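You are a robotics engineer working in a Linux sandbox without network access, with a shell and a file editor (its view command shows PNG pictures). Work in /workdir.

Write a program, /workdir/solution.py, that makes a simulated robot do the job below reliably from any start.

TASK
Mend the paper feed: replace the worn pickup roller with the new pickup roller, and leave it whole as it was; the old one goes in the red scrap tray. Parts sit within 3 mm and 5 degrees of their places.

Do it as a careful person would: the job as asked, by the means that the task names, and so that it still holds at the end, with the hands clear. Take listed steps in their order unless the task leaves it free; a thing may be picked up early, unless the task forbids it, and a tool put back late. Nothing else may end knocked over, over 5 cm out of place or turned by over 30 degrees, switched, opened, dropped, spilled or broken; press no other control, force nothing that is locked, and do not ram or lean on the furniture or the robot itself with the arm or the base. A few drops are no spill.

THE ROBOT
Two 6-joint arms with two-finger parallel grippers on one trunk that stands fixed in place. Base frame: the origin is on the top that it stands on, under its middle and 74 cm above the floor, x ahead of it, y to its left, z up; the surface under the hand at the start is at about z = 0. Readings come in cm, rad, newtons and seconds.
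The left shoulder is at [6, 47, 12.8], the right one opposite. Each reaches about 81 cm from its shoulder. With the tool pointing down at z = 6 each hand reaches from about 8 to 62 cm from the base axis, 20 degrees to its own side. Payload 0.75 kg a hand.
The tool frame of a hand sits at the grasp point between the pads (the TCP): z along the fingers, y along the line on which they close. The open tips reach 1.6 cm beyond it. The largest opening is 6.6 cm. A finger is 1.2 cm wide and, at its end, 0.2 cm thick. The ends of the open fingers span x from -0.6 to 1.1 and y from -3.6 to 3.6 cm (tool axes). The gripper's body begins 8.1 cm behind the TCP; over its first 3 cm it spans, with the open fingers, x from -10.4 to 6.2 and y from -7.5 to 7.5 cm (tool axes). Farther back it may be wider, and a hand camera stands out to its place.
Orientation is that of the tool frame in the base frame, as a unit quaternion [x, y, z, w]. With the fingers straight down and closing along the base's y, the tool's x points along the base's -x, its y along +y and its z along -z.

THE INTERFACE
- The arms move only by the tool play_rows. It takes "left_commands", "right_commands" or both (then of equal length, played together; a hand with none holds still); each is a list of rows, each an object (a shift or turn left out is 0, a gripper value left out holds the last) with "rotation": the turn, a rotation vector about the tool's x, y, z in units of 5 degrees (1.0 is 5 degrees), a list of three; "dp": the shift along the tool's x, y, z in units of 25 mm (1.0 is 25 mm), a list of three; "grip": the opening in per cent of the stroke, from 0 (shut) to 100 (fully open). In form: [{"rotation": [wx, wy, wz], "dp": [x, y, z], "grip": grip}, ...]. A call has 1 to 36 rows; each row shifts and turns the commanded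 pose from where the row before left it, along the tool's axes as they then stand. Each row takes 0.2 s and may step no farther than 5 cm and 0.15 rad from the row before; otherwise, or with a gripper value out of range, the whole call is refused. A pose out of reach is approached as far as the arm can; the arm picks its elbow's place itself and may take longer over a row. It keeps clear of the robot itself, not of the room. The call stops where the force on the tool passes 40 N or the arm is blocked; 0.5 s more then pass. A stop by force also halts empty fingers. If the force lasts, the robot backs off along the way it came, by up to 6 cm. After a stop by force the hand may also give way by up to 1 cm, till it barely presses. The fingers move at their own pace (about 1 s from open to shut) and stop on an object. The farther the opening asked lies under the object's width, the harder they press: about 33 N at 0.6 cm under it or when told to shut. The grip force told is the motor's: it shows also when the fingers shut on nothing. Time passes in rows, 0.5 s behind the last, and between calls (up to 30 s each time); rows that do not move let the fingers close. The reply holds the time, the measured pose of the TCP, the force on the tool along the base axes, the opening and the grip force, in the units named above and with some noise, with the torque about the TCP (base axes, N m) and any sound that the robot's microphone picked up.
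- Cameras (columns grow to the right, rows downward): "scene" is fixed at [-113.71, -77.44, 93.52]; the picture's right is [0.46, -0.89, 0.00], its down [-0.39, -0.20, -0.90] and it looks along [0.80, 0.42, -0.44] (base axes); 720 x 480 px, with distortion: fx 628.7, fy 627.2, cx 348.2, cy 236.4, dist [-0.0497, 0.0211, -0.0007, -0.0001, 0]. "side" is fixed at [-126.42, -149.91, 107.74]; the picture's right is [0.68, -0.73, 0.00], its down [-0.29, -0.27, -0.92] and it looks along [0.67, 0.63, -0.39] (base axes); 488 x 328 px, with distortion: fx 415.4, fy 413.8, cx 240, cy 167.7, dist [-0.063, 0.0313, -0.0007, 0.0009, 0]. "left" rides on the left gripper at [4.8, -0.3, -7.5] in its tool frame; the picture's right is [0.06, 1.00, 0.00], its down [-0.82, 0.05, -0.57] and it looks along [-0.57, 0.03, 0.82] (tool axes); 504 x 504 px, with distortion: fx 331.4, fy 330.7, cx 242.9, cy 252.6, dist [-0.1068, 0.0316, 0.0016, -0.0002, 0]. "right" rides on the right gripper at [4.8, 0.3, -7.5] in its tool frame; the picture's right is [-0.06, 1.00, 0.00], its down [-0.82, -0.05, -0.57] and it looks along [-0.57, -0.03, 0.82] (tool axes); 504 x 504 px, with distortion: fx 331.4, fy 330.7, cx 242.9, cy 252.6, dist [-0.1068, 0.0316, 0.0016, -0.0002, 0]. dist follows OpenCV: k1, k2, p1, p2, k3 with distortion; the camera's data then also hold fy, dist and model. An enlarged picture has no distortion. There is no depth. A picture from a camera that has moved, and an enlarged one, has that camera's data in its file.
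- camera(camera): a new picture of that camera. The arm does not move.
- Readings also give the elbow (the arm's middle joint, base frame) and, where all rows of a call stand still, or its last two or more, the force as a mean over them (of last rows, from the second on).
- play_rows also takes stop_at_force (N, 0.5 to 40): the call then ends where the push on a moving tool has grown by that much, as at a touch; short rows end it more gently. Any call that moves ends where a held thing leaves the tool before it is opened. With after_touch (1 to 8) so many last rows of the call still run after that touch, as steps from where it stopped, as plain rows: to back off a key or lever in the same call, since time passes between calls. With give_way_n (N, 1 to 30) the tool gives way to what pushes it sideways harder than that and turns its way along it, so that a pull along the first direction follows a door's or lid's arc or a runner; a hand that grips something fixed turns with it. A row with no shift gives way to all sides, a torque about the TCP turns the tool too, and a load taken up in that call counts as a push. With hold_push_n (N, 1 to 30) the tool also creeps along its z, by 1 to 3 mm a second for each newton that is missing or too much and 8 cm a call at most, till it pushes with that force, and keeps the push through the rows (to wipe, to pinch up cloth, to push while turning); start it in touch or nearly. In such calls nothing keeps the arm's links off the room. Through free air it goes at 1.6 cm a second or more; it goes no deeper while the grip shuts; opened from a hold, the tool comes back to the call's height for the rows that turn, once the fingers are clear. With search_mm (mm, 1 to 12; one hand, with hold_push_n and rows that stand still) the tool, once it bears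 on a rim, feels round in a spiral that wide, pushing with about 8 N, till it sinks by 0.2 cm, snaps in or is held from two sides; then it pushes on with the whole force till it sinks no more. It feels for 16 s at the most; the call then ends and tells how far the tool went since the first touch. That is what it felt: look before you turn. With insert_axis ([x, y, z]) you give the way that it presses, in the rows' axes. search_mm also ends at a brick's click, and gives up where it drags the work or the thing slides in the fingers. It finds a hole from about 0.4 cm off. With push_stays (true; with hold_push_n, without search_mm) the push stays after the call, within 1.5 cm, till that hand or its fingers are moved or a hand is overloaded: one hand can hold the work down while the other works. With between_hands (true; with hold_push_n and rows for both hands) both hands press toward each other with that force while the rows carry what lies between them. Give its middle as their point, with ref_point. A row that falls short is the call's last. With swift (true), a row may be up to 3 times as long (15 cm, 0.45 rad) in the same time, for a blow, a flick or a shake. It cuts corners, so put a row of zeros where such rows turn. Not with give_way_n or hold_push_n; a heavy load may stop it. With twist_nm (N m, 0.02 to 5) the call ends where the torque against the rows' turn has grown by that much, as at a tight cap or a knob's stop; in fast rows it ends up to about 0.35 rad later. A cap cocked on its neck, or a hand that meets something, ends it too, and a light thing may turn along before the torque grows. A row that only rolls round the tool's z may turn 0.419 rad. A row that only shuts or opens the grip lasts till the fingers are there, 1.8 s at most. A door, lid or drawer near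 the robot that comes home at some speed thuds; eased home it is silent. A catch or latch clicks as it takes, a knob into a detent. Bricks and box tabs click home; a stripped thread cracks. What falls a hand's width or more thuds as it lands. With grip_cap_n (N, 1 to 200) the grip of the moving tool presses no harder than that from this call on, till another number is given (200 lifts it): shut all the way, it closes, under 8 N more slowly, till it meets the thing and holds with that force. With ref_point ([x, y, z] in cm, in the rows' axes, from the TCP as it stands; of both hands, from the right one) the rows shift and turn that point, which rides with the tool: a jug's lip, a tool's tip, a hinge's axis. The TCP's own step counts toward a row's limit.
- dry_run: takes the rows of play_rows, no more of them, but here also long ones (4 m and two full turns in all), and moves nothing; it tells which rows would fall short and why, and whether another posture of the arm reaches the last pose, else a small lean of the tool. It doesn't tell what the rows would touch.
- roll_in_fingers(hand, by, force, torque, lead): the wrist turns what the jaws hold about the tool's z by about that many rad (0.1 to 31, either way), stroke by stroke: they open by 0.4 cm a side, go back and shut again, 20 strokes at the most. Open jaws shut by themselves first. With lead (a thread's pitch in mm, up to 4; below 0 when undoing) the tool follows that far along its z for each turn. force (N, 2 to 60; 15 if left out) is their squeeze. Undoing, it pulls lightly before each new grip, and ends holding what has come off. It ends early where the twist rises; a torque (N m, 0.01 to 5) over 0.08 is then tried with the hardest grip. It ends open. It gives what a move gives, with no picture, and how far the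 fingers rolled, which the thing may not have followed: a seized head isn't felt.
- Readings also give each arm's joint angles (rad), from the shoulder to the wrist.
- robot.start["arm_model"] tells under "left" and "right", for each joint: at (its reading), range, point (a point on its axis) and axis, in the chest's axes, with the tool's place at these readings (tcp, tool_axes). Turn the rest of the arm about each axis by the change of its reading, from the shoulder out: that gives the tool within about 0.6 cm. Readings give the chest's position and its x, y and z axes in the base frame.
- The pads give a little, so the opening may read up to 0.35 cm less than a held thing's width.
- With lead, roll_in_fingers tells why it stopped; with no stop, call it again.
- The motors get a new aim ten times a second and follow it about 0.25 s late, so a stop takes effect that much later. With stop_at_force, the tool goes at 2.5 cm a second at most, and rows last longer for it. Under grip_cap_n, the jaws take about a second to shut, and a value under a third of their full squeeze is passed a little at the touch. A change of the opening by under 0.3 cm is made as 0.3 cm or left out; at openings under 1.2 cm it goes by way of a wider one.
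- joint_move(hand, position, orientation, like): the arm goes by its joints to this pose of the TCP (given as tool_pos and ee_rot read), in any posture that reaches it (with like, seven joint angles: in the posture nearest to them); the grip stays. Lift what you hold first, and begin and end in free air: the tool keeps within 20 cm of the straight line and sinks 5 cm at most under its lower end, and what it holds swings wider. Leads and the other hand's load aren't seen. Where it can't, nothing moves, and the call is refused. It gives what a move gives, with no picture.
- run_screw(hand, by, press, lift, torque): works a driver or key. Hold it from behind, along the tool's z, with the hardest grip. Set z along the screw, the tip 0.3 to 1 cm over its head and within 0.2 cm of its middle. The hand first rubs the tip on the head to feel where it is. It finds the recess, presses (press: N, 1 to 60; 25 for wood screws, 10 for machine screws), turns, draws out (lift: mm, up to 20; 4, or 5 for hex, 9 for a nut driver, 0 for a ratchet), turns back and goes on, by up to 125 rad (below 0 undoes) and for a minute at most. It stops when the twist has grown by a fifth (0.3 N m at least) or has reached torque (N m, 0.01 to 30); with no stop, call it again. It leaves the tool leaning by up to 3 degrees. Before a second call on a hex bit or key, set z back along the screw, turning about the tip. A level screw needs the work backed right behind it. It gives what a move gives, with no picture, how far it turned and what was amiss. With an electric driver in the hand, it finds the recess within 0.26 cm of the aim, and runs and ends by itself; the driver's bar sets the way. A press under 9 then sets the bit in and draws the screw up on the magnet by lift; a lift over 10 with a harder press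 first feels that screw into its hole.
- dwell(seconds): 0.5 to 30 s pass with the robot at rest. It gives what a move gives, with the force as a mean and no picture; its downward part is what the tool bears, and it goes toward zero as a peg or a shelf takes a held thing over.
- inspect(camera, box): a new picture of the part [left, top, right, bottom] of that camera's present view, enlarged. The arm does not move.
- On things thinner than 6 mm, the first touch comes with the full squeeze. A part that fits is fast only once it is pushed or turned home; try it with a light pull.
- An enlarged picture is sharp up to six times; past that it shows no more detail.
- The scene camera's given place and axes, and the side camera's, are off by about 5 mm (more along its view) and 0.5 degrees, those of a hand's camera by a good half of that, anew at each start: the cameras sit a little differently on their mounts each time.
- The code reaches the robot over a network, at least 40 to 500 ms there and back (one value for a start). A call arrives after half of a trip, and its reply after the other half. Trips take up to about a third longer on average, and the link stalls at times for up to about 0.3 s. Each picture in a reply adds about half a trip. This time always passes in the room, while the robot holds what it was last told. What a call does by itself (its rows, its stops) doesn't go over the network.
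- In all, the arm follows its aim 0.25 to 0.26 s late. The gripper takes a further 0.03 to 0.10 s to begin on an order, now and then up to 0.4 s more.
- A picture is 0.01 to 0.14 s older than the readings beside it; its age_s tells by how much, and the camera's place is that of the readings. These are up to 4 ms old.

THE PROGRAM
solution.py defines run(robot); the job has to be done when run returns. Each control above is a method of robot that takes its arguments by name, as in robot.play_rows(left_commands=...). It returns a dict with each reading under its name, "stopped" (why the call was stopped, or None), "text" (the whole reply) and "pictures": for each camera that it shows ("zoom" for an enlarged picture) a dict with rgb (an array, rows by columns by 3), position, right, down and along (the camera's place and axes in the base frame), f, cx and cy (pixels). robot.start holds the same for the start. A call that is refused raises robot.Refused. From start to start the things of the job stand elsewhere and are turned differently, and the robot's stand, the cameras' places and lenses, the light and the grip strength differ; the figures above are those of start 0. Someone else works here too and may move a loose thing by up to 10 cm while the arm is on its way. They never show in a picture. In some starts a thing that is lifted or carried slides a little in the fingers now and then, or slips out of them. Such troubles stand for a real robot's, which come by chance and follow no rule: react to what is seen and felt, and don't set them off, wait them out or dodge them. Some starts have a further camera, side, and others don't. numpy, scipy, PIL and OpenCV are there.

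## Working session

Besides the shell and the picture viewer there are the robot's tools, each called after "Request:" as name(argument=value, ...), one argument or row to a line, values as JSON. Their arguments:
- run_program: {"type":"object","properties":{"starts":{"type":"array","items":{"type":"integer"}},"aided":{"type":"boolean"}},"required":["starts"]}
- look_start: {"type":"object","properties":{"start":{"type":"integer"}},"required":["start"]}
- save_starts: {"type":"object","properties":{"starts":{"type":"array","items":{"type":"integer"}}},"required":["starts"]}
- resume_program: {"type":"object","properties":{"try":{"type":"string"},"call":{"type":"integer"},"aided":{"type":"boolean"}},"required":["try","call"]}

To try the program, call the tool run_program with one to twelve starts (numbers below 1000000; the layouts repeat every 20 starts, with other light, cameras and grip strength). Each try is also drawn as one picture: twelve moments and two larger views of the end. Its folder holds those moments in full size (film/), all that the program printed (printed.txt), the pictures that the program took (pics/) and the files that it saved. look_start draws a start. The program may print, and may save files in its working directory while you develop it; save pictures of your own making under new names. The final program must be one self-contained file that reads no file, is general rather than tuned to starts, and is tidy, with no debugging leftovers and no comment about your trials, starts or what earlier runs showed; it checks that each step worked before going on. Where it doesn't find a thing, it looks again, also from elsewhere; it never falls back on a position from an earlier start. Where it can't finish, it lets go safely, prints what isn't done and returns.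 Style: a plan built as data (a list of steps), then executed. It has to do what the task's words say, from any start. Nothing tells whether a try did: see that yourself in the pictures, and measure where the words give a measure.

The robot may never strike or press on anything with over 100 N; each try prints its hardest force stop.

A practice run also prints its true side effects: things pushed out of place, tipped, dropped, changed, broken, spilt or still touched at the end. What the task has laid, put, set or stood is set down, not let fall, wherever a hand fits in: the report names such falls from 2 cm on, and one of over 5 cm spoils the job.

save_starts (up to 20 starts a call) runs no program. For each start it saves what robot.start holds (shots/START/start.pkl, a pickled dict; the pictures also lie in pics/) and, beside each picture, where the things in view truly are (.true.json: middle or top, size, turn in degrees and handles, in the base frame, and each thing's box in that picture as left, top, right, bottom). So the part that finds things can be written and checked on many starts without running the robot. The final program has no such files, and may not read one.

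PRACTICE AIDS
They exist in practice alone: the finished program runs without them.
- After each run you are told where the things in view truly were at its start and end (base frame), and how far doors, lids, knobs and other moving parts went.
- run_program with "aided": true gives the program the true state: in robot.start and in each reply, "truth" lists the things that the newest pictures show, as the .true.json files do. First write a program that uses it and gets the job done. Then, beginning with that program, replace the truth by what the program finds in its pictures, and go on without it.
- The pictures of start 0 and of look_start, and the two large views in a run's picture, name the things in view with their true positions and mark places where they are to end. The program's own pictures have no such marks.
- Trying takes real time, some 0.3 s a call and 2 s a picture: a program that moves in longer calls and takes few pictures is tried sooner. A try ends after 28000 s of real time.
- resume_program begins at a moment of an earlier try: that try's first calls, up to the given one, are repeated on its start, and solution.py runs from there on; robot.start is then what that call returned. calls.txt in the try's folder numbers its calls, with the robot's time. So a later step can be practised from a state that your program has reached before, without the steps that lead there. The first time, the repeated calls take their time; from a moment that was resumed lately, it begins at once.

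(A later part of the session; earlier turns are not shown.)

```bash
cd /workdir && cat src/c_models.py src/d_arm.py
```

```text
# ---------------------------------------------------------------- the shapes of things

# The paper feed without the parts of the pickup shaft; its origin is on the table under that shaft.
PLATE = Box((-3.24, 4.04), (-7.25, 6.03), (2.16, 2.36), WARM)
FEED = [
    Box((-3.81, 4.41), (-8.8, 7.6), (0, 0.3), WARM),                    # flange
    Box((-3.21, 4.01), (-7.22, 6.0), (0.3, 2.26)),                      # housing
    PLATE,
    Box((-1.4, 4.0), (-7.21, -5.22), (2.3, 5.81), DARK, 0.2),           # paper guide
    Box((-1.3, 3.9), (-5.3, -4.9), (2.5, 5.55)),
    Drum(1.5, (2.88, 5.95), DARK, 0.1, at=(0, -3.16)),                  # brake roller and its clip
    Drum(1.07, (5.95, 6.1), GREEN, at=(0, -3.16)),
    Drum(0.83, (6.15, 7.57), GREEN, 0.15, at=(0, -3.16)),
    Drum(1.32, (6.25, 7.0), at=(0, 3.2)),                               # pinion
    Drum(0.35, (2.4, 6.25), at=(0, 3.2)),
    Ring(0.3, 7.14, LIGHT, at=(0, 3.21)),
    Box((1.97, 3.85), (3.25, 5.17), (2.5, 4.11), BLUE, 0.14),           # solenoid
    Box((1.93, 3.87), (2.8, 3.15), (2.5, 4.1)),
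    Box((1.93, 3.87), (5.26, 5.6), (2.5, 4.1)),
    Drum(0.69, (2.6, 2.72), ORANGE),                                    # collar and pickup shaft
    Drum(0.35, (2.7, 8.6)),
]
FEED_PIVOT = np.array([0, 0, 6.])
GREEN_CLIP = np.array([0, -3.16, 7.2])
SHAFT_TOP = 8.65
TRAY = Box((-6.5, 6.5), (-5, 5), (0, 2.4))
TRAY_FLOOR = 0.4
LEAFLET = Box((0, 20), (-50, 50), (0, 30))      # its face and what lies behind it, whichever way it is shifted sideways
LEAFLET_LEAN = 0.46
MAST, MAST_FOOT = Drum(3, (0, 60)), Drum(5.5, (0, 5))
ARM_BASE = [(9.5, (0, 18)), (12.5, (0, 3))]     # radii and heights round each shoulder


@dataclass
class Part:
    """A round part; its own frame has z along the bore and the origin in the middle of its underside."""
    name: str
    radius: float
    height: float
    seat: float             # the height of its underside on the shaft
    hold: float             # how far above its underside the fingertips take it when it is upright
    leeway: float           # by how many degrees the fingers may turn beside it on the shaft
    lean: float             # by how many degrees the hand leans to either side to turn it over
    solids: list            # what the cameras follow
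    hull: list              # what it fills, the widest piece first
    top: tuple              # the colour, height and area of the patch by which it is found when upright
    body: tuple             # the colour of its body, with the radius and height of a circle that shows it
    where: str              # 'shaft', 'hand', 'table', 'tray', 'feed' (loose on its plate) or 'lost'
    flank: tuple = ()       # what the cameras follow besides when it has fallen
    reversible: bool = False
    place: np.ndarray = None

    @property
    def middle(self):
        return self.height / 2 * UP

    @property
    def waist(self):
        return np.mean(self.hull[0].z) * UP

    @property
    def span(self):
        return np.hypot(self.radius, self.height / 2)

    @property
    def spot(self):
        return self.foot(self.place)

    @property
    def summit(self):
        return 2 * apply(self.place, self.middle)[2] - self.spot[2]

    def shape(self, T):
        return [*self.solids, *self.flank] if self.where == 'lost' or tumbled(T) else self.solids

    def foot(self, T):
        """The point of the support under the part at this pose."""
        return apply(T, self.middle) - (self.radius if on_side(T) else self.height / 2) * UP

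    def settled(self, T, spot=None):
        """The nearest pose in which the part can rest, on an end or on its side; on that spot, if one is given."""
        axis = T[:3, 2]
        rotation = align(axis, normed(axis * ([1, 1, 0] if on_side(T) else UP))) @ T[:3, :3]
        T = pose(rotation, apply(T, self.middle) - rotation @ self.middle)
        return T if spot is None else pose(position=spot - self.foot(T)) @ T


UPSIDE_DOWN = pose(turn([0, np.pi, 0]))


def lying(direction):
    return pose(turn(direction * UP) @ turn([0, np.pi / 2, 0]))


def heading(T):
    return np.arctan2(T[1, 2], T[0, 2])


def on_side(T):
    return 45 < tilt(T) < 135


def tumbled(T):
    return tilt(T) > 45


def make_parts():
    def roller(name, radius, tyre, colour, where):
        solids = [Ring(0.424, 3.4, DARK), Drum(1.04, (3.24, 3.4), BLUE, 0.05),
                  Drum(radius, (0.21, 3.24), tyre, 0.1, rough=0.03)]
        return Part(name, radius, 3.4, seat=2.7, hold=1.1, leeway=0, lean=37, solids=solids, hull=[Drum(1.5, (0, 3.4))],
                    top=('blue', 3.4, 2.8), body=(colour, 1.27, 3.24), where=where, reversible=True,
                    flank=(Ring(0.424, 0.04, DARK, facing=-1), Drum(1.04, (0.04, 0.21), BLUE, 0.05)))

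    clip = [Drum(0.8, (0.05, 0.8), ORANGE), Drum(0.8, (0.4, 1.4), ORANGE, 0.13), Ring(0.424, 0, DARK, facing=-1)]
    gear = [Ring(0.424, 1.6, DARK), Drum(0.75, (0.5, 1.6)), Ring(0.8, 1.61, LIGHT), Ring(1.74, 0.8, DARK),
            Ring(0.424, 0, DARK, facing=-1)]
    parts = [Part('clip', 0.8, 1.4, seat=7.8, hold=0.3, leeway=45, lean=35, solids=clip, hull=[Drum(0.8, (0, 1.4))],
                  top=('orange', 0.8, 2.8), body=('orange', 0.45, 0.7), where='shaft'),
             Part('gear', 1.95, 1.6, seat=6.1, hold=0.1, leeway=30, lean=44, solids=gear,
                  hull=[Drum(2.0, (0, 0.82)), Drum(0.8, (0.8, 1.6))],
                  top=('cream', 0.7, 11), body=('cream', 1.3, 0.6), where='shaft',
                  flank=(Drum(2.04, (0, 0.79), WARM, rough=0.1), Drum(0.79, (0.85, 1.59), WARM))),
             roller('worn roller', 1.495, BEIGE, 'cream', 'shaft'),
             roller('new roller', 1.485, SLATE, 'grey', 'lost')]
    return {part.name: part for part in parts}


TIP = 1.66                  # how far the fingertips reach beyond the TCP
PAD_MIDDLE = 0.28           # the middle of the pads along the tool's x
PADS = np.array([PAD_MIDDLE, 0, TIP])
PAD_WIDTH = 1.2
FULL_OPENING = 6.6
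FINGER_EDGE = np.array([(1.463, 1.565, -1.5), (0.83, 0.18, 1.694), (0.83, 0, 1.694),
                        (-0.144, -0.014, 1.662), (-1.511, 0.371, -2)])
FINGER_SHADE = np.vstack([[(2.2, 9, -3), (2.0, 3.5, -2.2)], FINGER_EDGE,
                          [(-2.3, 0.55, -4), (-3.4, 0.7, -7), (-4, 9, -7)]])


def on_finger(points, side, opening):
    return (points + [0, opening / 2, 0]) * [1, side, 1]


def finger_edges(opening):
    edges = []
    for side in (-1, 1):
        a, b, c, d, e = on_finger(FINGER_EDGE, side, opening)
        edges += [Edge(a, b, (1, 0, 0.5), DARK, 25), Edge(b, c, (1, 0, 1), DARK, 2),
                  Edge(c, d, (0, -side, 0), DARK, 10), Edge(d, e, (0, -side, 0), DARK, 25)]
    return edges


def hand_points(opening):
    """Points all over the fingers, the camera and the gripper's body, in the tool's frame."""
    def grid(xs, ys, zs):
        return np.stack(np.meshgrid(xs, ys, zs), -1).reshape(-1, 3)

    def section(back):
        return grid(np.linspace(-0.3 - 0.35 * back, 0.9 + 0.2 * back, 3), np.linspace(0, 0.25 + 0.45 * back, 3),
                    [TIP - back])

    finger = np.vstack([section(back) for back in np.arange(0, 9.6, 0.8)])
    return np.vstack([on_finger(finger, -1, opening), on_finger(finger, 1, opening),
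                      grid(np.linspace(2.5, 7.5, 5), np.linspace(-2.5, 2.5, 5), [-6, -7.5]),
                      grid(np.linspace(-10.4, 6.2, 12), np.linspace(-7.5, 7.5, 11), [-8.1, -11])])


# ---------------------------------------------------------------- the arms

JOINTS = [0, 1, 3, 4, 5, 6]


class Mishap(Exception):
    """Something went wrong that a fresh look and another go may put right."""


class Chain:
    """The kinematics of one arm."""

    def __init__(self, model, chest):
        self.at, self.limits = np.array(model['at'])[JOINTS], np.array(model['range'])[JOINTS]
        self.axes = normed(np.array(model['axis'], float)[JOINTS] @ chest[:3, :3].T)
        self.points = apply(chest, np.array(model['point'])[JOINTS])
        self.home = chest @ pose(nearest_rotation(model['tool_axes']), model['tcp'])
        self.shoulder, elbow, wrist = self.points[[1, 2, 4]]
        self.length = norm(elbow - self.shoulder) + norm(wrist - elbow)
        self.wrist = apply(inv(self.home), wrist)

    def forward(self, q):
        """The tool's pose and the Jacobian at the joint angles q."""
        T, axes, points = np.eye(4), [], []
        for axis, point, rotation in zip(self.axes, self.points, turn(self.axes * (q - self.at)[:, None])):
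            axes.append(T[:3, :3] @ axis)
            points.append(apply(T, point))
            T = T @ pose(rotation, point - rotation @ point)
        T = T @ self.home
        return T, np.vstack([np.cross(axes, T[:3, 3] - np.array(points)).T, np.transpose(axes)])

    def solve(self, goal, q):
        """Joint angles near q that reach the goal, or None."""
        weights = np.array([1, 1, 1, 20, 20, 20])
        for _ in range(60):
            T, jacobian = self.forward(q)
            miss, jacobian = weights * np.r_[goal[:3, 3] - T[:3, 3], rotvec(goal @ inv(T))], weights[:, None] * jacobian
            if np.abs(miss).max() < 1e-3:
                return q
            change = np.linalg.solve(jacobian.T @ jacobian + 0.05 * np.eye(6), jacobian.T @ miss)
            q = np.clip(wrapped(q + change * min(1, 0.4 / np.abs(change).max())), *self.limits.T)
        return None

    def spare(self, T):
        """How much farther the arm could stretch from this tool pose."""
        return self.length - norm(apply(T, self.wrist) - self.shoulder)


class Calibration:
    """A Kalman filter over the feed's place and, for each arm, what its readings are off by."""
    OFFSETS, BASE, MOUNT, DRIFT = slice(0, 6), slice(6, 9), slice(9, 15), slice(15, 21)
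    ARM = {'left': slice(3, 24), 'right': slice(24, 45)}
    WANDER = np.r_[[0.04] * 3, [0.003] * 3]

    def __init__(self):
        arm = np.r_[0.025, 0.008, 0.008, 0.06, 0.03, 0.05, 0.3, 0.3, 0.15, [0.35] * 3, [0.004] * 3, self.WANDER]
        self.state = np.zeros(45)
        self.covariance = np.diag(np.r_[5, 5, 0.3, arm, arm] ** 2)

    def feed(self, state=None):
        x, y, yaw = (self.state if state is None else state)[:3]
        return pose(turn(yaw * UP), [x, y, 0])

    def wander(self, name, distance):
        """The part of an arm's error that no offset explains changes as the arm moves."""
        index, keep = np.arange(45)[self.ARM[name]][self.DRIFT], np.exp(-distance / 25)
        self.state[index] *= keep
        self.covariance[index, :] *= keep
        self.covariance[:, index] *= keep
        self.covariance[index, index] += (1 - keep ** 2) * self.WANDER ** 2

    def update(self, predict, fit, pivot, floor):
        """Take in a fitted pose that predict(state) should equal. An implausible one is refused."""
        centre = pose(position=pivot)

        def miss(state):
            return twist(inv(predict(state) @ centre) @ fit.pose @ centre)

        state, noise = self.state, np.linalg.inv(fit.information) + np.diag(np.square(floor))
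        for _ in range(2):
            error = miss(state)
            slope = np.stack([(error - miss(state + 1e-5 * e)) / 1e-5 for e in np.eye(len(state))], 1)
            expected = slope @ self.covariance @ slope.T + noise
            gain = self.covariance @ slope.T @ np.linalg.inv(expected)
            surprise = error + slope @ (state - self.state)
            state = self.state + gain @ surprise
        if surprise @ np.linalg.solve(expected, surprise) > 60:
            return False
        self.state, self.covariance = state, self.covariance - gain @ expected @ gain.T
        return True


class Hand:
    """One arm with its gripper and camera. Its goals are true poses; the calibration turns them into commands."""

    def __init__(self, robot, calibration, name):
        self.robot, self.calibration, self.name = robot, calibration, name
        self.side = 1 if name == 'left' else -1
        start = robot.start
        self.chain = Chain(start['arm_model'][name], pose(np.transpose(start['chest axes']), start['chest position']))
        self.reading = None
        self.note(start)
        self.command = self.reading
        self.lens = View(start['pictures'][name])
        self.told_mount, self.table = inv(self.reading) @ self.lens.told, self.lens.table_tint()
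        self.knows_fingers = self.calibrated = False
        self.heard = ''
        self.load, self.grasp = None, None      # the part in the fingers and its pose in the tool's frame
        self.width, self.secure = 0., False     # the opening at which it was taken; whether it is known to sit well

    def note(self, reply):
        def read(key):
            return np.array(reply[f'{self.name}_{key}'])

        before, self.reading = self.reading, pose(Rotation.from_quat(read('ee_rot')).as_matrix(), read('tool_pos'))
        self.joints, self.force, self.opening = read('joint angles')[JOINTS], read('force'), float(read('grip_width'))
        if before is not None:
            moved = twist(inv(before) @ self.reading)
            self.calibration.wander(self.name, norm(moved[:3]) + 10 * norm(moved[3:]))

    def errors(self, state=None):
        return (self.calibration.state if state is None else state)[Calibration.ARM[self.name]]

    def corrected(self, reading, joints, state=None):
        errors = self.errors(state)
        bent = self.chain.forward(joints + errors[Calibration.OFFSETS])[0] @ inv(self.chain.forward(joints)[0])
        return pose(position=errors[Calibration.BASE]) @ bent @ reading @ nudge(errors[Calibration.DRIFT])

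    @property
    def pose(self):
        return self.corrected(self.reading, self.joints)

    @property
    def height(self):
        return self.pose[2, 3]

    @property
    def lag(self):
        """How far the tool stands above its command."""
        return self.reading[2, 3] - self.command[2, 3]

    def mount(self, state=None):
        return nudge(self.errors(state)[Calibration.MOUNT]) @ self.told_mount

    def yaw(self, T):
        """The tool's turn about the vertical, counted from the middle of the wrist's range."""
        return wrapped(np.arctan2(-T[0, 1], T[1, 1]) + 0.7 * self.side)

    def points(self):
        """Points all over the hand and its load, in the tool's frame."""
        ends = [] if self.load is None else [circle(self.load.radius, height) for height in (0, self.load.height)]
        return np.vstack([hand_points(self.opening), *(apply(self.grasp, end) for end in ends)])

    def aim(self, goal):
        """The reading at which the tool truly stands at the goal, or None if that is out of reach."""
        reading, joints = goal, self.joints
        for _ in range(3):
            joints = self.chain.solve(reading, joints)
            if joints is None:
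                return None
            reading = goal @ inv(self.corrected(reading, joints)) @ reading
        return reading

    def spare(self, goal):
        reading = self.aim(goal) if self.chain.spare(goal) > 0.2 else None
        return -1. if reading is None else self.chain.spare(reading)

    # moving

    def play(self, rows, **options):
        for first in range(0, len(rows), 36):
            reply = self.robot.play_rows(**{self.name + '_commands': rows[first:first + 36]}, **options)
            self.note(reply)
            self.heard += str(reply.get('heard') or '')
            if reply['stopped'] or first + 36 >= len(rows):
                break
        if reply['stopped'] or norm(self.command[:3, 3] - self.reading[:3, 3]) > 3.5:
            self.command = self.reading
        if self.load is not None and self.opening < self.width - 0.5:
            part = self.release('lost')
            raise Mishap(f'the {part.name} has slipped out of the fingers')
        return reply['stopped']

    def drive(self, commands, step, **options):
        """Go through the commanded poses on straight lines."""
        rows = []
        for command in commands:
            shift, spin = np.split(twist(inv(self.command) @ command), 2)
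            n = max(1, int(np.ceil(max(norm(shift) / step, norm(spin) / 0.12))))
            rows += [{'dp': (turn(-spin * i / n) @ shift / n / 2.5).tolist(),
                      'rotation': (np.degrees(spin) / n / 5).tolist()} for i in range(n)]
            self.command = command
        return self.play(rows, **options)

    def go(self, *goals, step=2.):
        commands = [self.aim(goal) for goal in goals]
        if commands[-1] is None:
            raise Mishap(f'the {self.name} hand cannot reach its goal')
        stopped = self.drive([goal if command is None else command for goal, command in zip(goals, commands)], step)
        if stopped:
            raise Mishap(f'the {self.name} hand was stopped: {stopped}')
        astray = (self.reading - self.command)[:2, 3]
        if norm(astray) > 0.7:      # more than the joints' play: the robot's own aim has been moved
            self.command = pose(position=[*astray, 0]) @ self.command
            self.drive(commands[-1:], step)

    def shift(self, by, spin=(0, 0, 0), step=1., **options):
        return self.drive([pose(turn(spin) @ self.command[:3, :3], self.command[:3, 3] + by)], step, **options)

    def grip(self, opening, **options):
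        self.play([{'grip': float(np.clip(100 * opening / FULL_OPENING, 0, 100))}], **options)

    def take(self, part, place):
        """Shut the fingers on a part that stands at this pose."""
        self.grip(0)
        if abs(self.opening - (2 * part.radius - 0.1)) > 0.3:
            raise Mishap(f'the fingers missed the {part.name}')
        self.load, self.grasp, self.width, part.where = part, inv(self.pose) @ place, self.opening, 'hand'
        self.grasp[1, 3] -= apply(self.grasp, part.middle)[1]

    def release(self, where):
        """Note that the load is no longer held."""
        part, self.load = self.load, None
        part.place, part.where = part.settled(self.pose @ self.grasp), where
        return part

    def miss(self, goal, point=(0, 0, 0)):
        """What is left to go, for a point that rides with the tool: a shift and a turn."""
        now = self.pose
        return apply(goal, point) - apply(now, point), rotvec(goal @ inv(now))

    def rise_to(self, height):
        """Go straight up. The joints have play, so the command has to lead."""
        for _ in range(8):
            short = height - self.height
            if short < 0.15:
                return
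            slack = np.clip(1.0 + self.lag, 0.1, 1.4)
            self.shift((short + 0.6 * slack) * UP, step=0.7)

    def descend(self, goal, point=(0, 0, 0), step=0.7, push=12.):
        """Come straight down to the goal and steer the sideways miss out on the way.

        False if something holds the tool back before it is there.
        """
        free = np.clip(self.force[2], 3., 6.)
        for _ in range(60):
            shift, spin = self.miss(goal, point)
            left = -shift[2]
            if left < 0.12:
                return True
            down = min(left - 0.04, max(step, 0.4 * left - 0.5))
            aside = 0.6 * shift[:2] * (norm(shift[:2]) > 0.035)
            stopped = self.shift(np.r_[aside, -down] - np.cross(0.5 * spin, self.pose[:3, :3] @ point), 0.5 * spin)
            if stopped or self.force[2] - free > push or self.lag > 2.5:
                break
        return False

    def press(self, height, push, step=0.25, until=None):
        """Go straight down till the tool is at that height. False if that push or that sound comes first."""
        free = np.clip(self.force[2], 2., 6.)
        for _ in range(int((self.height - height + 3) / step)):
            if self.height < height:
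                return True
            if self.shift(-step * UP) or self.force[2] - free > push or until and until in self.heard:
                break
        return self.height < height

    def feel_for_hole(self):
        """Let the held part feel round on what it bears on, till it sinks."""
        self.ease()
        self.play([{}] * 3, hold_push_n=5, search_mm=3)

    def ease(self):
        """Stop bearing down, without lifting."""
        if self.lag > 0.3:
            self.shift((self.lag - 0.1) * UP)

    # looking

    def look(self, around=None, radius=0.):
        """A picture, enlarged to a ball around a point of the room if one is given."""
        if around is None:
            reply = self.robot.camera(camera=self.name)
        else:
            point = apply(inv(self.pose @ self.mount()), around)
            half = np.clip(self.lens.focal[0] * radius / max(point[2], 1), 42, self.lens.size.min() / 2 - 2)
            middle = np.clip(self.lens.pixels(point)[0], half, self.lens.size - half)
            reply = self.robot.inspect(camera=self.name, box=[int(v) for v in np.r_[middle - half, middle + half]])
        view = View(next(iter(reply['pictures'].values())))
        reading, joints = view.told @ inv(self.told_mount), self.joints
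        view.eye = lambda state=None: self.corrected(reading, joints, state) @ self.mount(state)
        view.opening, view.table = self.opening, self.table
        if not self.knows_fingers and around is None and self.load is None:
            self.knows_fingers = self.find_fingers(view)
        self.shade(view)
        return view

    def shade(self, view):
        covered = np.zeros(view.blind.shape, np.uint8)
        for side in (-1, 1):
            corners = view.pixels(apply(inv(self.mount()), on_finger(FINGER_SHADE, side, view.opening)))
            cv2.fillPoly(covered, [np.round(np.clip(corners, -5000, 5000)).astype(np.int32)], 1)
        view.blind = cv2.dilate(covered, np.ones((11, 11), np.uint8)) > 0

    def find_fingers(self, view):
        """Learn from the fingers in the picture where the camera sits on the gripper."""
        pivot = np.array([0, 0, 1.5])
        fit = track(view, finger_edges(view.opening), inv(self.mount()), [0.5] * 3 + [0.004] * 3, 25, pivot)
        fit.information = fit.information - np.diag([0, 0, 0, 1, 1, 1]) * 0.99 / 0.004 ** 2
        return fit.share > 0.8 and self.calibration.update(lambda state: inv(self.mount(state)), fit, pivot,
                                                           [0.01, 0.01, 0.02, 0.01, 0.01, 0.01])
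```

```bash
cd /workdir && cat src/e_find.py && sed -n 1,330p src/f_job.py
```

```text
# ---------------------------------------------------------------- finding things by their colours

GLARE = 1.75
COLOURS = {     # tests on a pixel's light, and on how much bluer and greener it is than the table
    'red': lambda light, blue, green: (blue < -0.6) & (green < -0.42),
    'orange': lambda light, blue, green: (blue < -0.85) & (green > -0.4),
    'green': lambda light, blue, green: green > 0.35,
    'blue': lambda light, blue, green: blue > 0.17,
    'cream': lambda light, blue, green: between(blue, -0.85, -0.35) & (green > -0.25) & (light > 0.3) | (light > GLARE),
    'paper': lambda light, blue, green: between(blue, -0.85, -0.22) & (green > -0.25) & (light > 0.5) | (light > GLARE),
    'grey': lambda light, blue, green: between(blue, -0.37, -0.13) & (light < 1.6),
    'table': lambda light, blue, green: (np.abs(blue) < 0.18) & (np.abs(green) < 0.15) & (light < GLARE),
}


def coloured(view, colour, width=3):
    """The pixels of that colour, without specks and lines thinner than the width."""
    mask = COLOURS[colour](*np.moveaxis(view.tone(1.0) - view.table, 2, 0)) & ~view.blind
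    return cv2.morphologyEx(mask.astype(np.uint8), cv2.MORPH_OPEN, np.ones((width, width), np.uint8)) > 0


def sample(view, colour, points, others=()):
    """For points of the camera's frame: 1 where they show that colour, -1 where not and 0 where they are not seen."""
    seen = view.sees(points)
    for place, solids in others:
        for solid in solids:
            seen &= ~solid.hides(apply(inv(place), points), inv(place)[:3, 3], 0.3)
    column, row = np.clip(view.pixels(points), 0, view.size - 1).astype(int).T
    return seen * np.where(coloured(view, colour)[row, column], 1., -1.)


def on_level(view, pixels, height):
    """Where the rays through these pixels meet a level plane."""
    eye = view.eye()
    rays = view.rays(pixels) @ eye[:3, :3].T
    return eye[:3, 3] + rays * ((height - eye[2, 3]) / np.minimum(rays[:, 2], -0.05))[:, None]


def patches(view, colour, height, area):
    """The places of the patches that would be roughly that large if they lay at that height."""
    _, _, stats, centres = cv2.connectedComponentsWithStats(coloured(view, colour).astype(np.uint8))
    points = on_level(view, np.nan_to_num(centres), height)
    sizes = stats[:, cv2.CC_STAT_AREA] * apply(inv(view.eye()), points)[:, 2] ** 2 / np.prod(view.focal)
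    return [point for point, size in zip(points[1:], sizes[1:]) if 0.25 * area < size < 3 * area]


def painted(view, part, T):
    """Whether a part at the pose T in the camera shows its own colours on what faces up."""
    place, (colour, radius, height) = view.eye() @ T, part.body
    if on_side(place):
        marks = [(colour, apply(place, part.waist) + circle(0.25, part.radius - 0.1))]
    else:
        marks = [(colour, apply(place, circle(radius, height)))]
    if not tumbled(place):
        marks.append((part.top[0], apply(place, circle(0.62, part.height))))
    return all(sample(view, colour, apply(inv(view.eye()), points)).sum() > 0 for colour, points in marks)


def find_tray(view, expected, others):
    """The tray's pose that covers the red in the picture best, and the share of the tray that shows."""
    cell, size = 0.4, TRAY.high[:2] - TRAY.low[:2]
    grid = np.stack(np.meshgrid(np.arange(-5, 62, cell), np.arange(-55, 55, cell), [1.5], indexing='ij'), -1)[:, :, 0]
    evidence = sample(view, 'red', apply(inv(view.eye()), grid.reshape(-1, 3)), others)
    evidence = (evidence * cell ** 2 / np.prod(size)).reshape(grid.shape[:2]).astype(np.float32)
    offsets = np.stack(np.meshgrid(*[np.arange(-23, 24) * cell] * 2, indexing='ij'), -1)
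    penalty = 0. if expected is None else 0.002 * norm(grid[..., :2] - expected[:2, 3])
    options = []
    for yaw in np.radians(np.arange(0, 180, 4)):
        inside = np.min(size / 2 - np.abs(offsets @ turn(yaw * UP)[:2, :2]), -1)
        footprint = np.clip(0.5 + inside / 1.5, 0, 1).astype(np.float32)
        share = cv2.filter2D(evidence, -1, footprint, borderType=cv2.BORDER_CONSTANT)
        score = share - penalty - (0. if expected is None else 0.01 * np.sin(yaw - rotvec(expected)[2]) ** 2)
        best = np.unravel_index(score.argmax(), score.shape)
        options.append((score[best], share[best], yaw, *grid[best][:2]))
    _, share, yaw, x, y = max(options)
    return pose(turn(yaw * UP), [x, y, 0]), share


def find_leaflet(view, feed):
    """The pose of the leaflet's leaning face, from the line on which it meets the table, or None."""
    paper, table = coloured(view, 'paper', 7), coloured(view, 'table')
    rows, columns = np.nonzero(paper[5:] & ~paper[4:-1] & table[:-5])
    if len(rows) < 30:
        return None
    foot = on_level(view, np.c_[columns, rows + 4.5], 0)
    foot = foot[(apply(inv(feed), foot)[:, 0] > 7.5) & (foot[:, 0] < 60) & (np.abs(foot[:, 1]) < 42)]
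    options = [(0, 0., 0.)]
    for yaw in np.radians(np.arange(-35, 36)):
        distances = np.sort(foot @ [np.cos(yaw), np.sin(yaw), 0])
        options += zip(np.searchsorted(distances, distances + 0.6) - np.arange(len(foot)), distances, [yaw] * len(foot))
    count, distance, yaw = max(options)
    return pose(turn(yaw * UP)) @ pose(turn([0, LEAFLET_LEAN, 0]), [distance, 0, 0]) if count > 50 else None


# ---------------------------------------------------------------- the bench

LOOKOUT_HEIGHT = 31
LOOKOUTS = [(13, 14, 0), (26, 14, 0), (17, -2, 0), (19, 30, 0), (33, 28, 0), (34, 10, 0), (14, 24, -90), (30, 30, -90)]


class Bench:
    """What stands where, and the looking and travelling that it takes to know that."""

    def __init__(self, robot):
        self.robot, self.calibration, self.parts = robot, Calibration(), make_parts()
        self.hands = [Hand(robot, self.calibration, name) for name in ('right', 'left')]
        bases = [Drum(*size, at=hand.chain.shoulder[:2]) for hand in self.hands for size in ARM_BASE]
        self.trunk = [MAST, MAST_FOOT, *bases]
        self.busy = None
        self.feed_found = False
        self.tray = self.leaflet = None

    # what stands where

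    @property
    def feed(self):
        return self.calibration.feed()

    def on_shaft(self, part, height=None):
        return raised(self.feed, part.seat if height is None else height)

    def support(self, spot):
        """What a loose part at this spot rests on."""
        if self.tray is not None and np.all(np.abs(apply(inv(self.tray), spot)[:2]) < TRAY.high[:2] - 0.5):
            return 'tray'
        return 'feed' if PLATE.distance(apply(inv(self.feed), [spot]))[0] < 1 else 'table'

    def standing(self, without=None):
        """The feed and the parts outside the hands, as poses with solids."""
        things = [(self.feed, FEED)] if self.feed_found else []
        for part in self.parts.values():
            place = self.on_shaft(part) if part.where == 'shaft' else part.place
            if self.feed_found and part is not without and part.where not in ('hand', 'lost'):
                things.append((place, part.hull))
        return things

    def clearance(self, points, without=None):
        things = self.standing(without) + [(np.eye(4), self.trunk), (self.tray, [TRAY]), (self.leaflet, [LEAFLET])]
        return min(solid.distance(apply(inv(place), points)).min()
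                   for place, solids in things if place is not None for solid in solids)

    def in_the_way(self, hand, view, without=None):
        """What may hide something in this view, with its poses in the camera."""
        room = inv(view.eye())
        others = [(room @ place, solids) for place, solids in self.standing(without) if solids is not without]
        if hand.load is not None and hand.load is not without:
            others.append((inv(hand.mount()) @ hand.grasp, hand.load.hull))
        return others

    # getting about

    def use(self, hand):
        for other in self.hands:
            if other is not hand:
                self.rest(other)
        self.busy = hand
        if self.feed_found and not hand.calibrated:
            self.calibrate(hand)

    def use_any(self, hands):
        self.use(self.busy if self.busy in hands else hands[0])
        return self.busy

    def rest(self, hand):
        goal = pose(pointing_down(0), [25, 35 * hand.side, 26])
        if norm(hand.pose[:3, 3] - goal[:3, 3]) > 5:
            self.travel(hand, goal)

    def travel(self, hand, goal):
        """Go to the goal, round the mast and over whatever else stands between."""
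        way, points = way_between(hand.pose, goal, hand.yaw(goal) - hand.yaw(hand.pose)), hand.points()
        way[1:-1] = [self.cleared(T, points) for T in way[1:-1]]
        steps = np.abs(np.arange(len(way)) - np.arange(len(way))[:, None])
        heights = np.max([T[2, 3] for T in way] - 2. * np.maximum(steps - 1, 0), 1)
        if heights[0] > hand.height + 1:
            hand.rise_to(heights[0] - 0.5)
        way = [self.within_reach(hand, raised(T, height - T[2, 3]), 1) for T, height in zip(way[1:], heights[1:])]
        hand.go(*way, goal, step=2.5)

    def cleared(self, T, points):
        """The pose, moved out from the mast and up till these points of the tool are clear of everything."""
        while MAST.distance(apply(T, points)).min() < 1:
            T = pose(position=0.5 * normed(T[:3, 3] * [1, 1, 0])) @ T
        while T[2, 3] < 32 and self.clearance(apply(raised(T, -0.8), points)) < 0.8:
            T = raised(T, 0.5)
        return T

    def within_reach(self, hand, goal, margin=2.5):
        """The goal, drawn toward the shoulder as far as the arm needs."""
        toward = pose(position=normed((hand.chain.shoulder - goal[:3, 3]) * [1, 1, 0]))
        while hand.chain.spare(goal) < margin + 2 and hand.spare(goal) < margin:
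            goal = toward @ goal
        return goal

    def work_yaw(self, hand):
        """At the shaft the fingers close across the row of rollers, with the camera toward the own shoulder."""
        return np.degrees(self.calibration.state[2]) - 90 * hand.side

    # looking

    def calibrate(self, hand):
        """Look at the feed from near by, to learn what this arm's readings are off by."""
        for height in (19, 14.5):
            goal = pose(pointing_down(self.work_yaw(hand)), apply(self.feed, [0, 2 * hand.side, height]))
            self.travel(hand, self.within_reach(hand, goal))
            hand.calibrated |= self.spot_feed(hand, hand.look())
        if not hand.calibrated:
            raise Mishap(f'the {hand.name} hand does not see the paper feed')

    def fit_feed(self, hand, view, guess, reach):
        return track(view, FEED, inv(view.eye()) @ guess, [1, 1, 1, 0.1, 0.1, 0.1], reach, FEED_PIVOT,
                     self.in_the_way(hand, view, FEED))

    def learn_from(self, view, fit):
        def predict(state):
            return inv(view.eye(state)) @ self.calibration.feed(state)

        floor = [0.01, 0.01, 0.02, 0.0015, 0.0015, 0.001]
        return fit.share > 0.7 and self.calibration.update(predict, fit, FEED_PIVOT, floor)

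    def see_feed(self, hand):
        """Measure afresh how the hand stands to the feed."""
        view = hand.look()
        if not (self.learn_from(view, self.fit_feed(hand, view, self.feed, 10)) or self.spot_feed(hand, view)):
            raise Mishap('the paper feed is not seen')

    def spot_feed(self, hand, view):
        """Find the feed by its green clip; at first also by the orange one beside it."""
        fits = []
        for green in patches(view, 'green', GREEN_CLIP[2], 3.5):
            if self.feed_found:
                yaws = [self.calibration.state[2]] if norm(green - apply(self.feed, GREEN_CLIP)) < 7 else []
            else:
                ways = [orange - green for orange in patches(view, 'orange', 8.6, 2.8)]
                yaws = [np.arctan2(-x, y) for x, y, _ in ways if abs(np.hypot(x, y) - norm(GREEN_CLIP[:2])) < 1]
            reach = np.clip(0.9 * view.focal[0] / norm(green - view.eye()[:3, 3]), 6, 20)
            for yaw in yaws:
                for change in (0, -0.15, 0.15):
                    guess = pose(turn((yaw + change) * UP), green - turn((yaw + change) * UP) @ GREEN_CLIP)
                    fits.append(self.fit_feed(hand, view, guess, reach))
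        fit = max(fits, key=lambda fit: fit.share, default=None)
        if fit is None or fit.count < 200:
            return False
        if not self.feed_found:
            place = view.eye() @ fit.pose
            self.calibration.state[:3] = *apply(place, FEED_PIVOT)[:2], rotvec(place)[2]
        if not self.learn_from(view, fit):
            return False
        self.feed_found = True
        return True

    def spot_leaflet(self, hand, view):
        if self.spot_feed(hand, view):
            self.leaflet = find_leaflet(view, self.feed)
        return self.leaflet is not None

    def spot_tray(self, hand, view, enough=0.6):
        place, share = find_tray(view, self.tray, self.in_the_way(hand, view))
        if share > enough:
            self.tray = place
        return share > enough

    def fit_part(self, hand, view, part, place, aside, up, reach):
        """Fit a resting part whose place may be off by so much sideways and in height."""
        spread = [0.15, aside, aside, 0.2, 0.005, 0.001] if on_side(place) else [aside, aside, up, 0.005, 0.005, 0.001]
        return track(view, part.shape(place), inv(view.eye()) @ place, spread, reach, part.middle,
                     self.in_the_way(hand, view, part), 0.1)

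    def see_part(self, hand, part, places, aside, up):
        """Measure a part that should be near one of these poses in an enlarged picture; its pose, or None."""
        view = hand.look(apply(places[0], part.middle), part.span + 0.9)
        fits = [self.fit_part(hand, view, part, place, aside, up, 20) for place in places]
        fits = [fit for fit in fits if fit.share > 0.5 and fit.count > 40 and painted(view, part, fit.pose)]
        return view.eye() @ max(fits, key=lambda fit: fit.support).pose if fits else None

    def guesses(self, view, part):
        """The poses in which the part may rest at the patches of its colours. A fallen one may lie in any way."""
        fallen = part.where == 'lost' and part.place is not None
        last = np.eye(4) if part.place is None else part.place
        if fallen:
            ways = [pose(None if tumbled(last) else last[:3, :3]), *map(lying, np.radians(range(0, 180, 30)))]
            ways += [] if part.reversible else [way @ UPSIDE_DOWN for way in ways]
        else:
            ways = [lying(heading(last)) if on_side(last) else last]
        for level in (0., PLATE.high[2]) if fallen or part.where == 'feed' else (0.,):
            for way in ways:
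                colour, height, area = part.top
                if tumbled(way):
                    colour, area = part.body[0], 2.5 * part.radius * part.span
                    height = (apply(way, part.middle) - part.foot(way))[2]
                points = [point for point in patches(view, colour, level + height, area)
                          if self.is_free(point, part) and (not level or self.support(point - height * UP) == 'feed')]
                for point in sorted(points, key=lambda point: self.away(part, point))[:4]:
                    yield part.settled(way, point - height * UP)

    def is_free(self, point, part):
        """Whether the point lies on the bench and outside all known things but this part."""
        things = self.standing(part) + ([] if self.leaflet is None else [(self.leaflet, [LEAFLET])])
        return 0 < point[0] < 55 and abs(point[1]) < 50 and all(
            solid.distance(apply(inv(place), [point]))[0] > 0.3 for place, solids in things for solid in solids)

    def away(self, part, point):
        return norm((point - (self.feed[:3, 3] if part.place is None else part.spot))[:2])

    def spot_part(self, hand, view, part):
        """Find a loose part in a whole picture, and make sure of it in an enlarged one."""
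        fits = [self.fit_part(hand, view, part, guess, 1, 0.3,
                              np.clip(0.7 * view.focal[0] / norm((guess - view.eye())[:3, 3]), 5, 20))
                for guess in self.guesses(view, part)]
        places = [view.eye() @ fit.pose for fit in sorted(fits, key=lambda fit: -fit.support) if fit.share > 0.35]
        for _ in range(4):
            if not places:
                break
            likeliest = min(places, key=lambda place: self.away(part, part.foot(place)))
            beside = [norm(part.foot(place) - part.foot(likeliest)) < 2 for place in places]
            found = self.see_part(hand, part, [place for place, near in zip(places, beside) if near], 0.5, 0.4)
            if found is not None:
                part.place = part.settled(found)
                part.where = self.support(part.spot)
                return True
            places = [place for place, near in zip(places, beside) if not near]
        return False

    def search(self, what, spot, near):
        """Look from one place after the other, the likeliest first, till spot(hand, view) has found its thing."""
        stations = [(hand, pose(pointing_down(yaw * hand.side), [x, y * hand.side, LOOKOUT_HEIGHT]))
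                    for hand in self.hands for x, y, yaw in LOOKOUTS]
        stations = [(hand, goal) for hand, goal in stations if hand.chain.spare(goal) > 0]
        while stations:
            costs = [norm(apply(goal, [-9, 0, 0])[:2] - near[:2]) + 12 * (hand is not self.busy)
                     for hand, goal in stations]
            hand, goal = stations.pop(int(np.argmin(costs)))
            self.use(hand)
            if hand.load is None and hand.opening < FULL_OPENING - 0.5:
                hand.grip(FULL_OPENING)
            if norm(hand.pose[:3, 3] - goal[:3, 3]) > 3:
                self.travel(hand, self.within_reach(hand, goal))
            if spot(hand, hand.look()):
                return
        raise Mishap(f'the {what} is nowhere to be seen')

    def find_feed(self):
        self.search('paper feed', self.spot_feed, np.array([24., -1.]))

    def find_leaflet(self):
        try:
            self.search('leaflet', self.spot_leaflet, self.feed[:2, 3])
        except Mishap as mishap:
            print(f'{mishap}; going on without it')

    def find_tray(self):
        self.search('scrap tray', self.spot_tray, (self.feed if self.tray is None else self.tray)[:2, 3])

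    def find_part(self, name):
        part = self.parts[name]
        self.search(name, lambda hand, view: self.spot_part(hand, view, part),
                    self.feed[:2, 3] if part.place is None else part.spot)


# ---------------------------------------------------------------- the job

HOVER = 4.2         # how high above the table a carried part stays, so that it clears the others
OVER_SHAFT = 13     # the height from which the hand goes down to the shaft


class Job(Bench):
    """The handling of the parts."""

    def see_load(self, hand):
        """Find how the part sits between the fingers, also if it has slid or swung there."""
        part, tool = hand.load, hand.pose
        view = hand.look(apply(tool @ hand.grasp, part.middle), part.span + 1.1)
        seen, others = inv(view.eye()) @ tool, self.in_the_way(hand, view, part)

        def fit_from(grasp, freedom):
            spread = [0.3, 0.3, 0.3, freedom, freedom, 0.001]
            return track(view, part.shape(tool @ hand.grasp), seen @ grasp, spread, 22, part.middle, others, 0.1)

        def merit(fit):
            return fit.share * min(1., 1.1 * fit.count / kept.count) - 0.004 * tilt(inv(kept.pose) @ fit.pose)

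        pads = pose(position=[PAD_MIDDLE, 0, 1.1])
        slides = [pads @ nudge([0, 0, down, 0, swing, 0]) @ inv(pads)
                  for down in (0, 0.5, 1) for swing in (0, -0.3, 0.3)]
        kept = fit_from(hand.grasp, 0.005)
        free = max((fit_from(slide @ hand.grasp, 0.1) for slide in slides), key=merit)
        change = inv(kept.pose) @ free.pose
        fit = free if merit(free) > kept.share + 0.02 and (tilt(change) > 2.5 or norm(change[:3, 3]) > 0.3) else kept
        if fit.share > 0.5:
            hand.grasp = inv(seen) @ fit.pose
        depth = TIP - apply(hand.grasp, part.hull[0].z[1] * UP)[2]
        hand.secure = fit.share > 0.5 and tilt(hand.grasp) > 168 and depth > 0.25

    def see_near(self, hand, part):
        """Find the part under the hand; how far it is from where it was thought to be."""
        expected = part.spot
        if not any(self.spot_part(hand, hand.look(), part) for _ in range(2)):
            part.where = 'lost'
            raise Mishap(f'the {part.name} is not where it was')
        return self.away(part, expected)

    def see_on_shaft(self, hand, part):
        """How far the part sits above its seat, or None if it is not on the shaft."""
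        self.see_feed(hand)
        place = self.see_part(hand, part, [self.on_shaft(part)], 0.05, 0.5)
        return None if place is None or norm((place - self.feed)[:2, 3]) > 0.3 else place[2, 3] - part.seat

    def see_how_it_lies(self, part):
        """Look at a part that may have tumbled from a slant, which shows one of its ends."""
        for _ in range(3):
            hand, before, where = self.use_any(self.able_hands(part, part.where)), part.place, part.where
            rotation = pointing_down(self.best_yaw(hand, part, before)[0])
            goal = pose(rotation, part.spot + 6 * rotation[:, 0] + 11 * UP)
            self.travel(hand, self.within_reach(hand, self.cleared(goal, hand.points())))
            part.where = 'lost'
            if not self.spot_part(hand, hand.look(), part):
                part.where = where
            if tilt(inv(before) @ part.place) < 20:
                return

    # taking

    def grasp_pose(self, part, place, yaw, lean=0.):
        """The tool's pose for taking the part at this place. The fingers close across its axis."""
```

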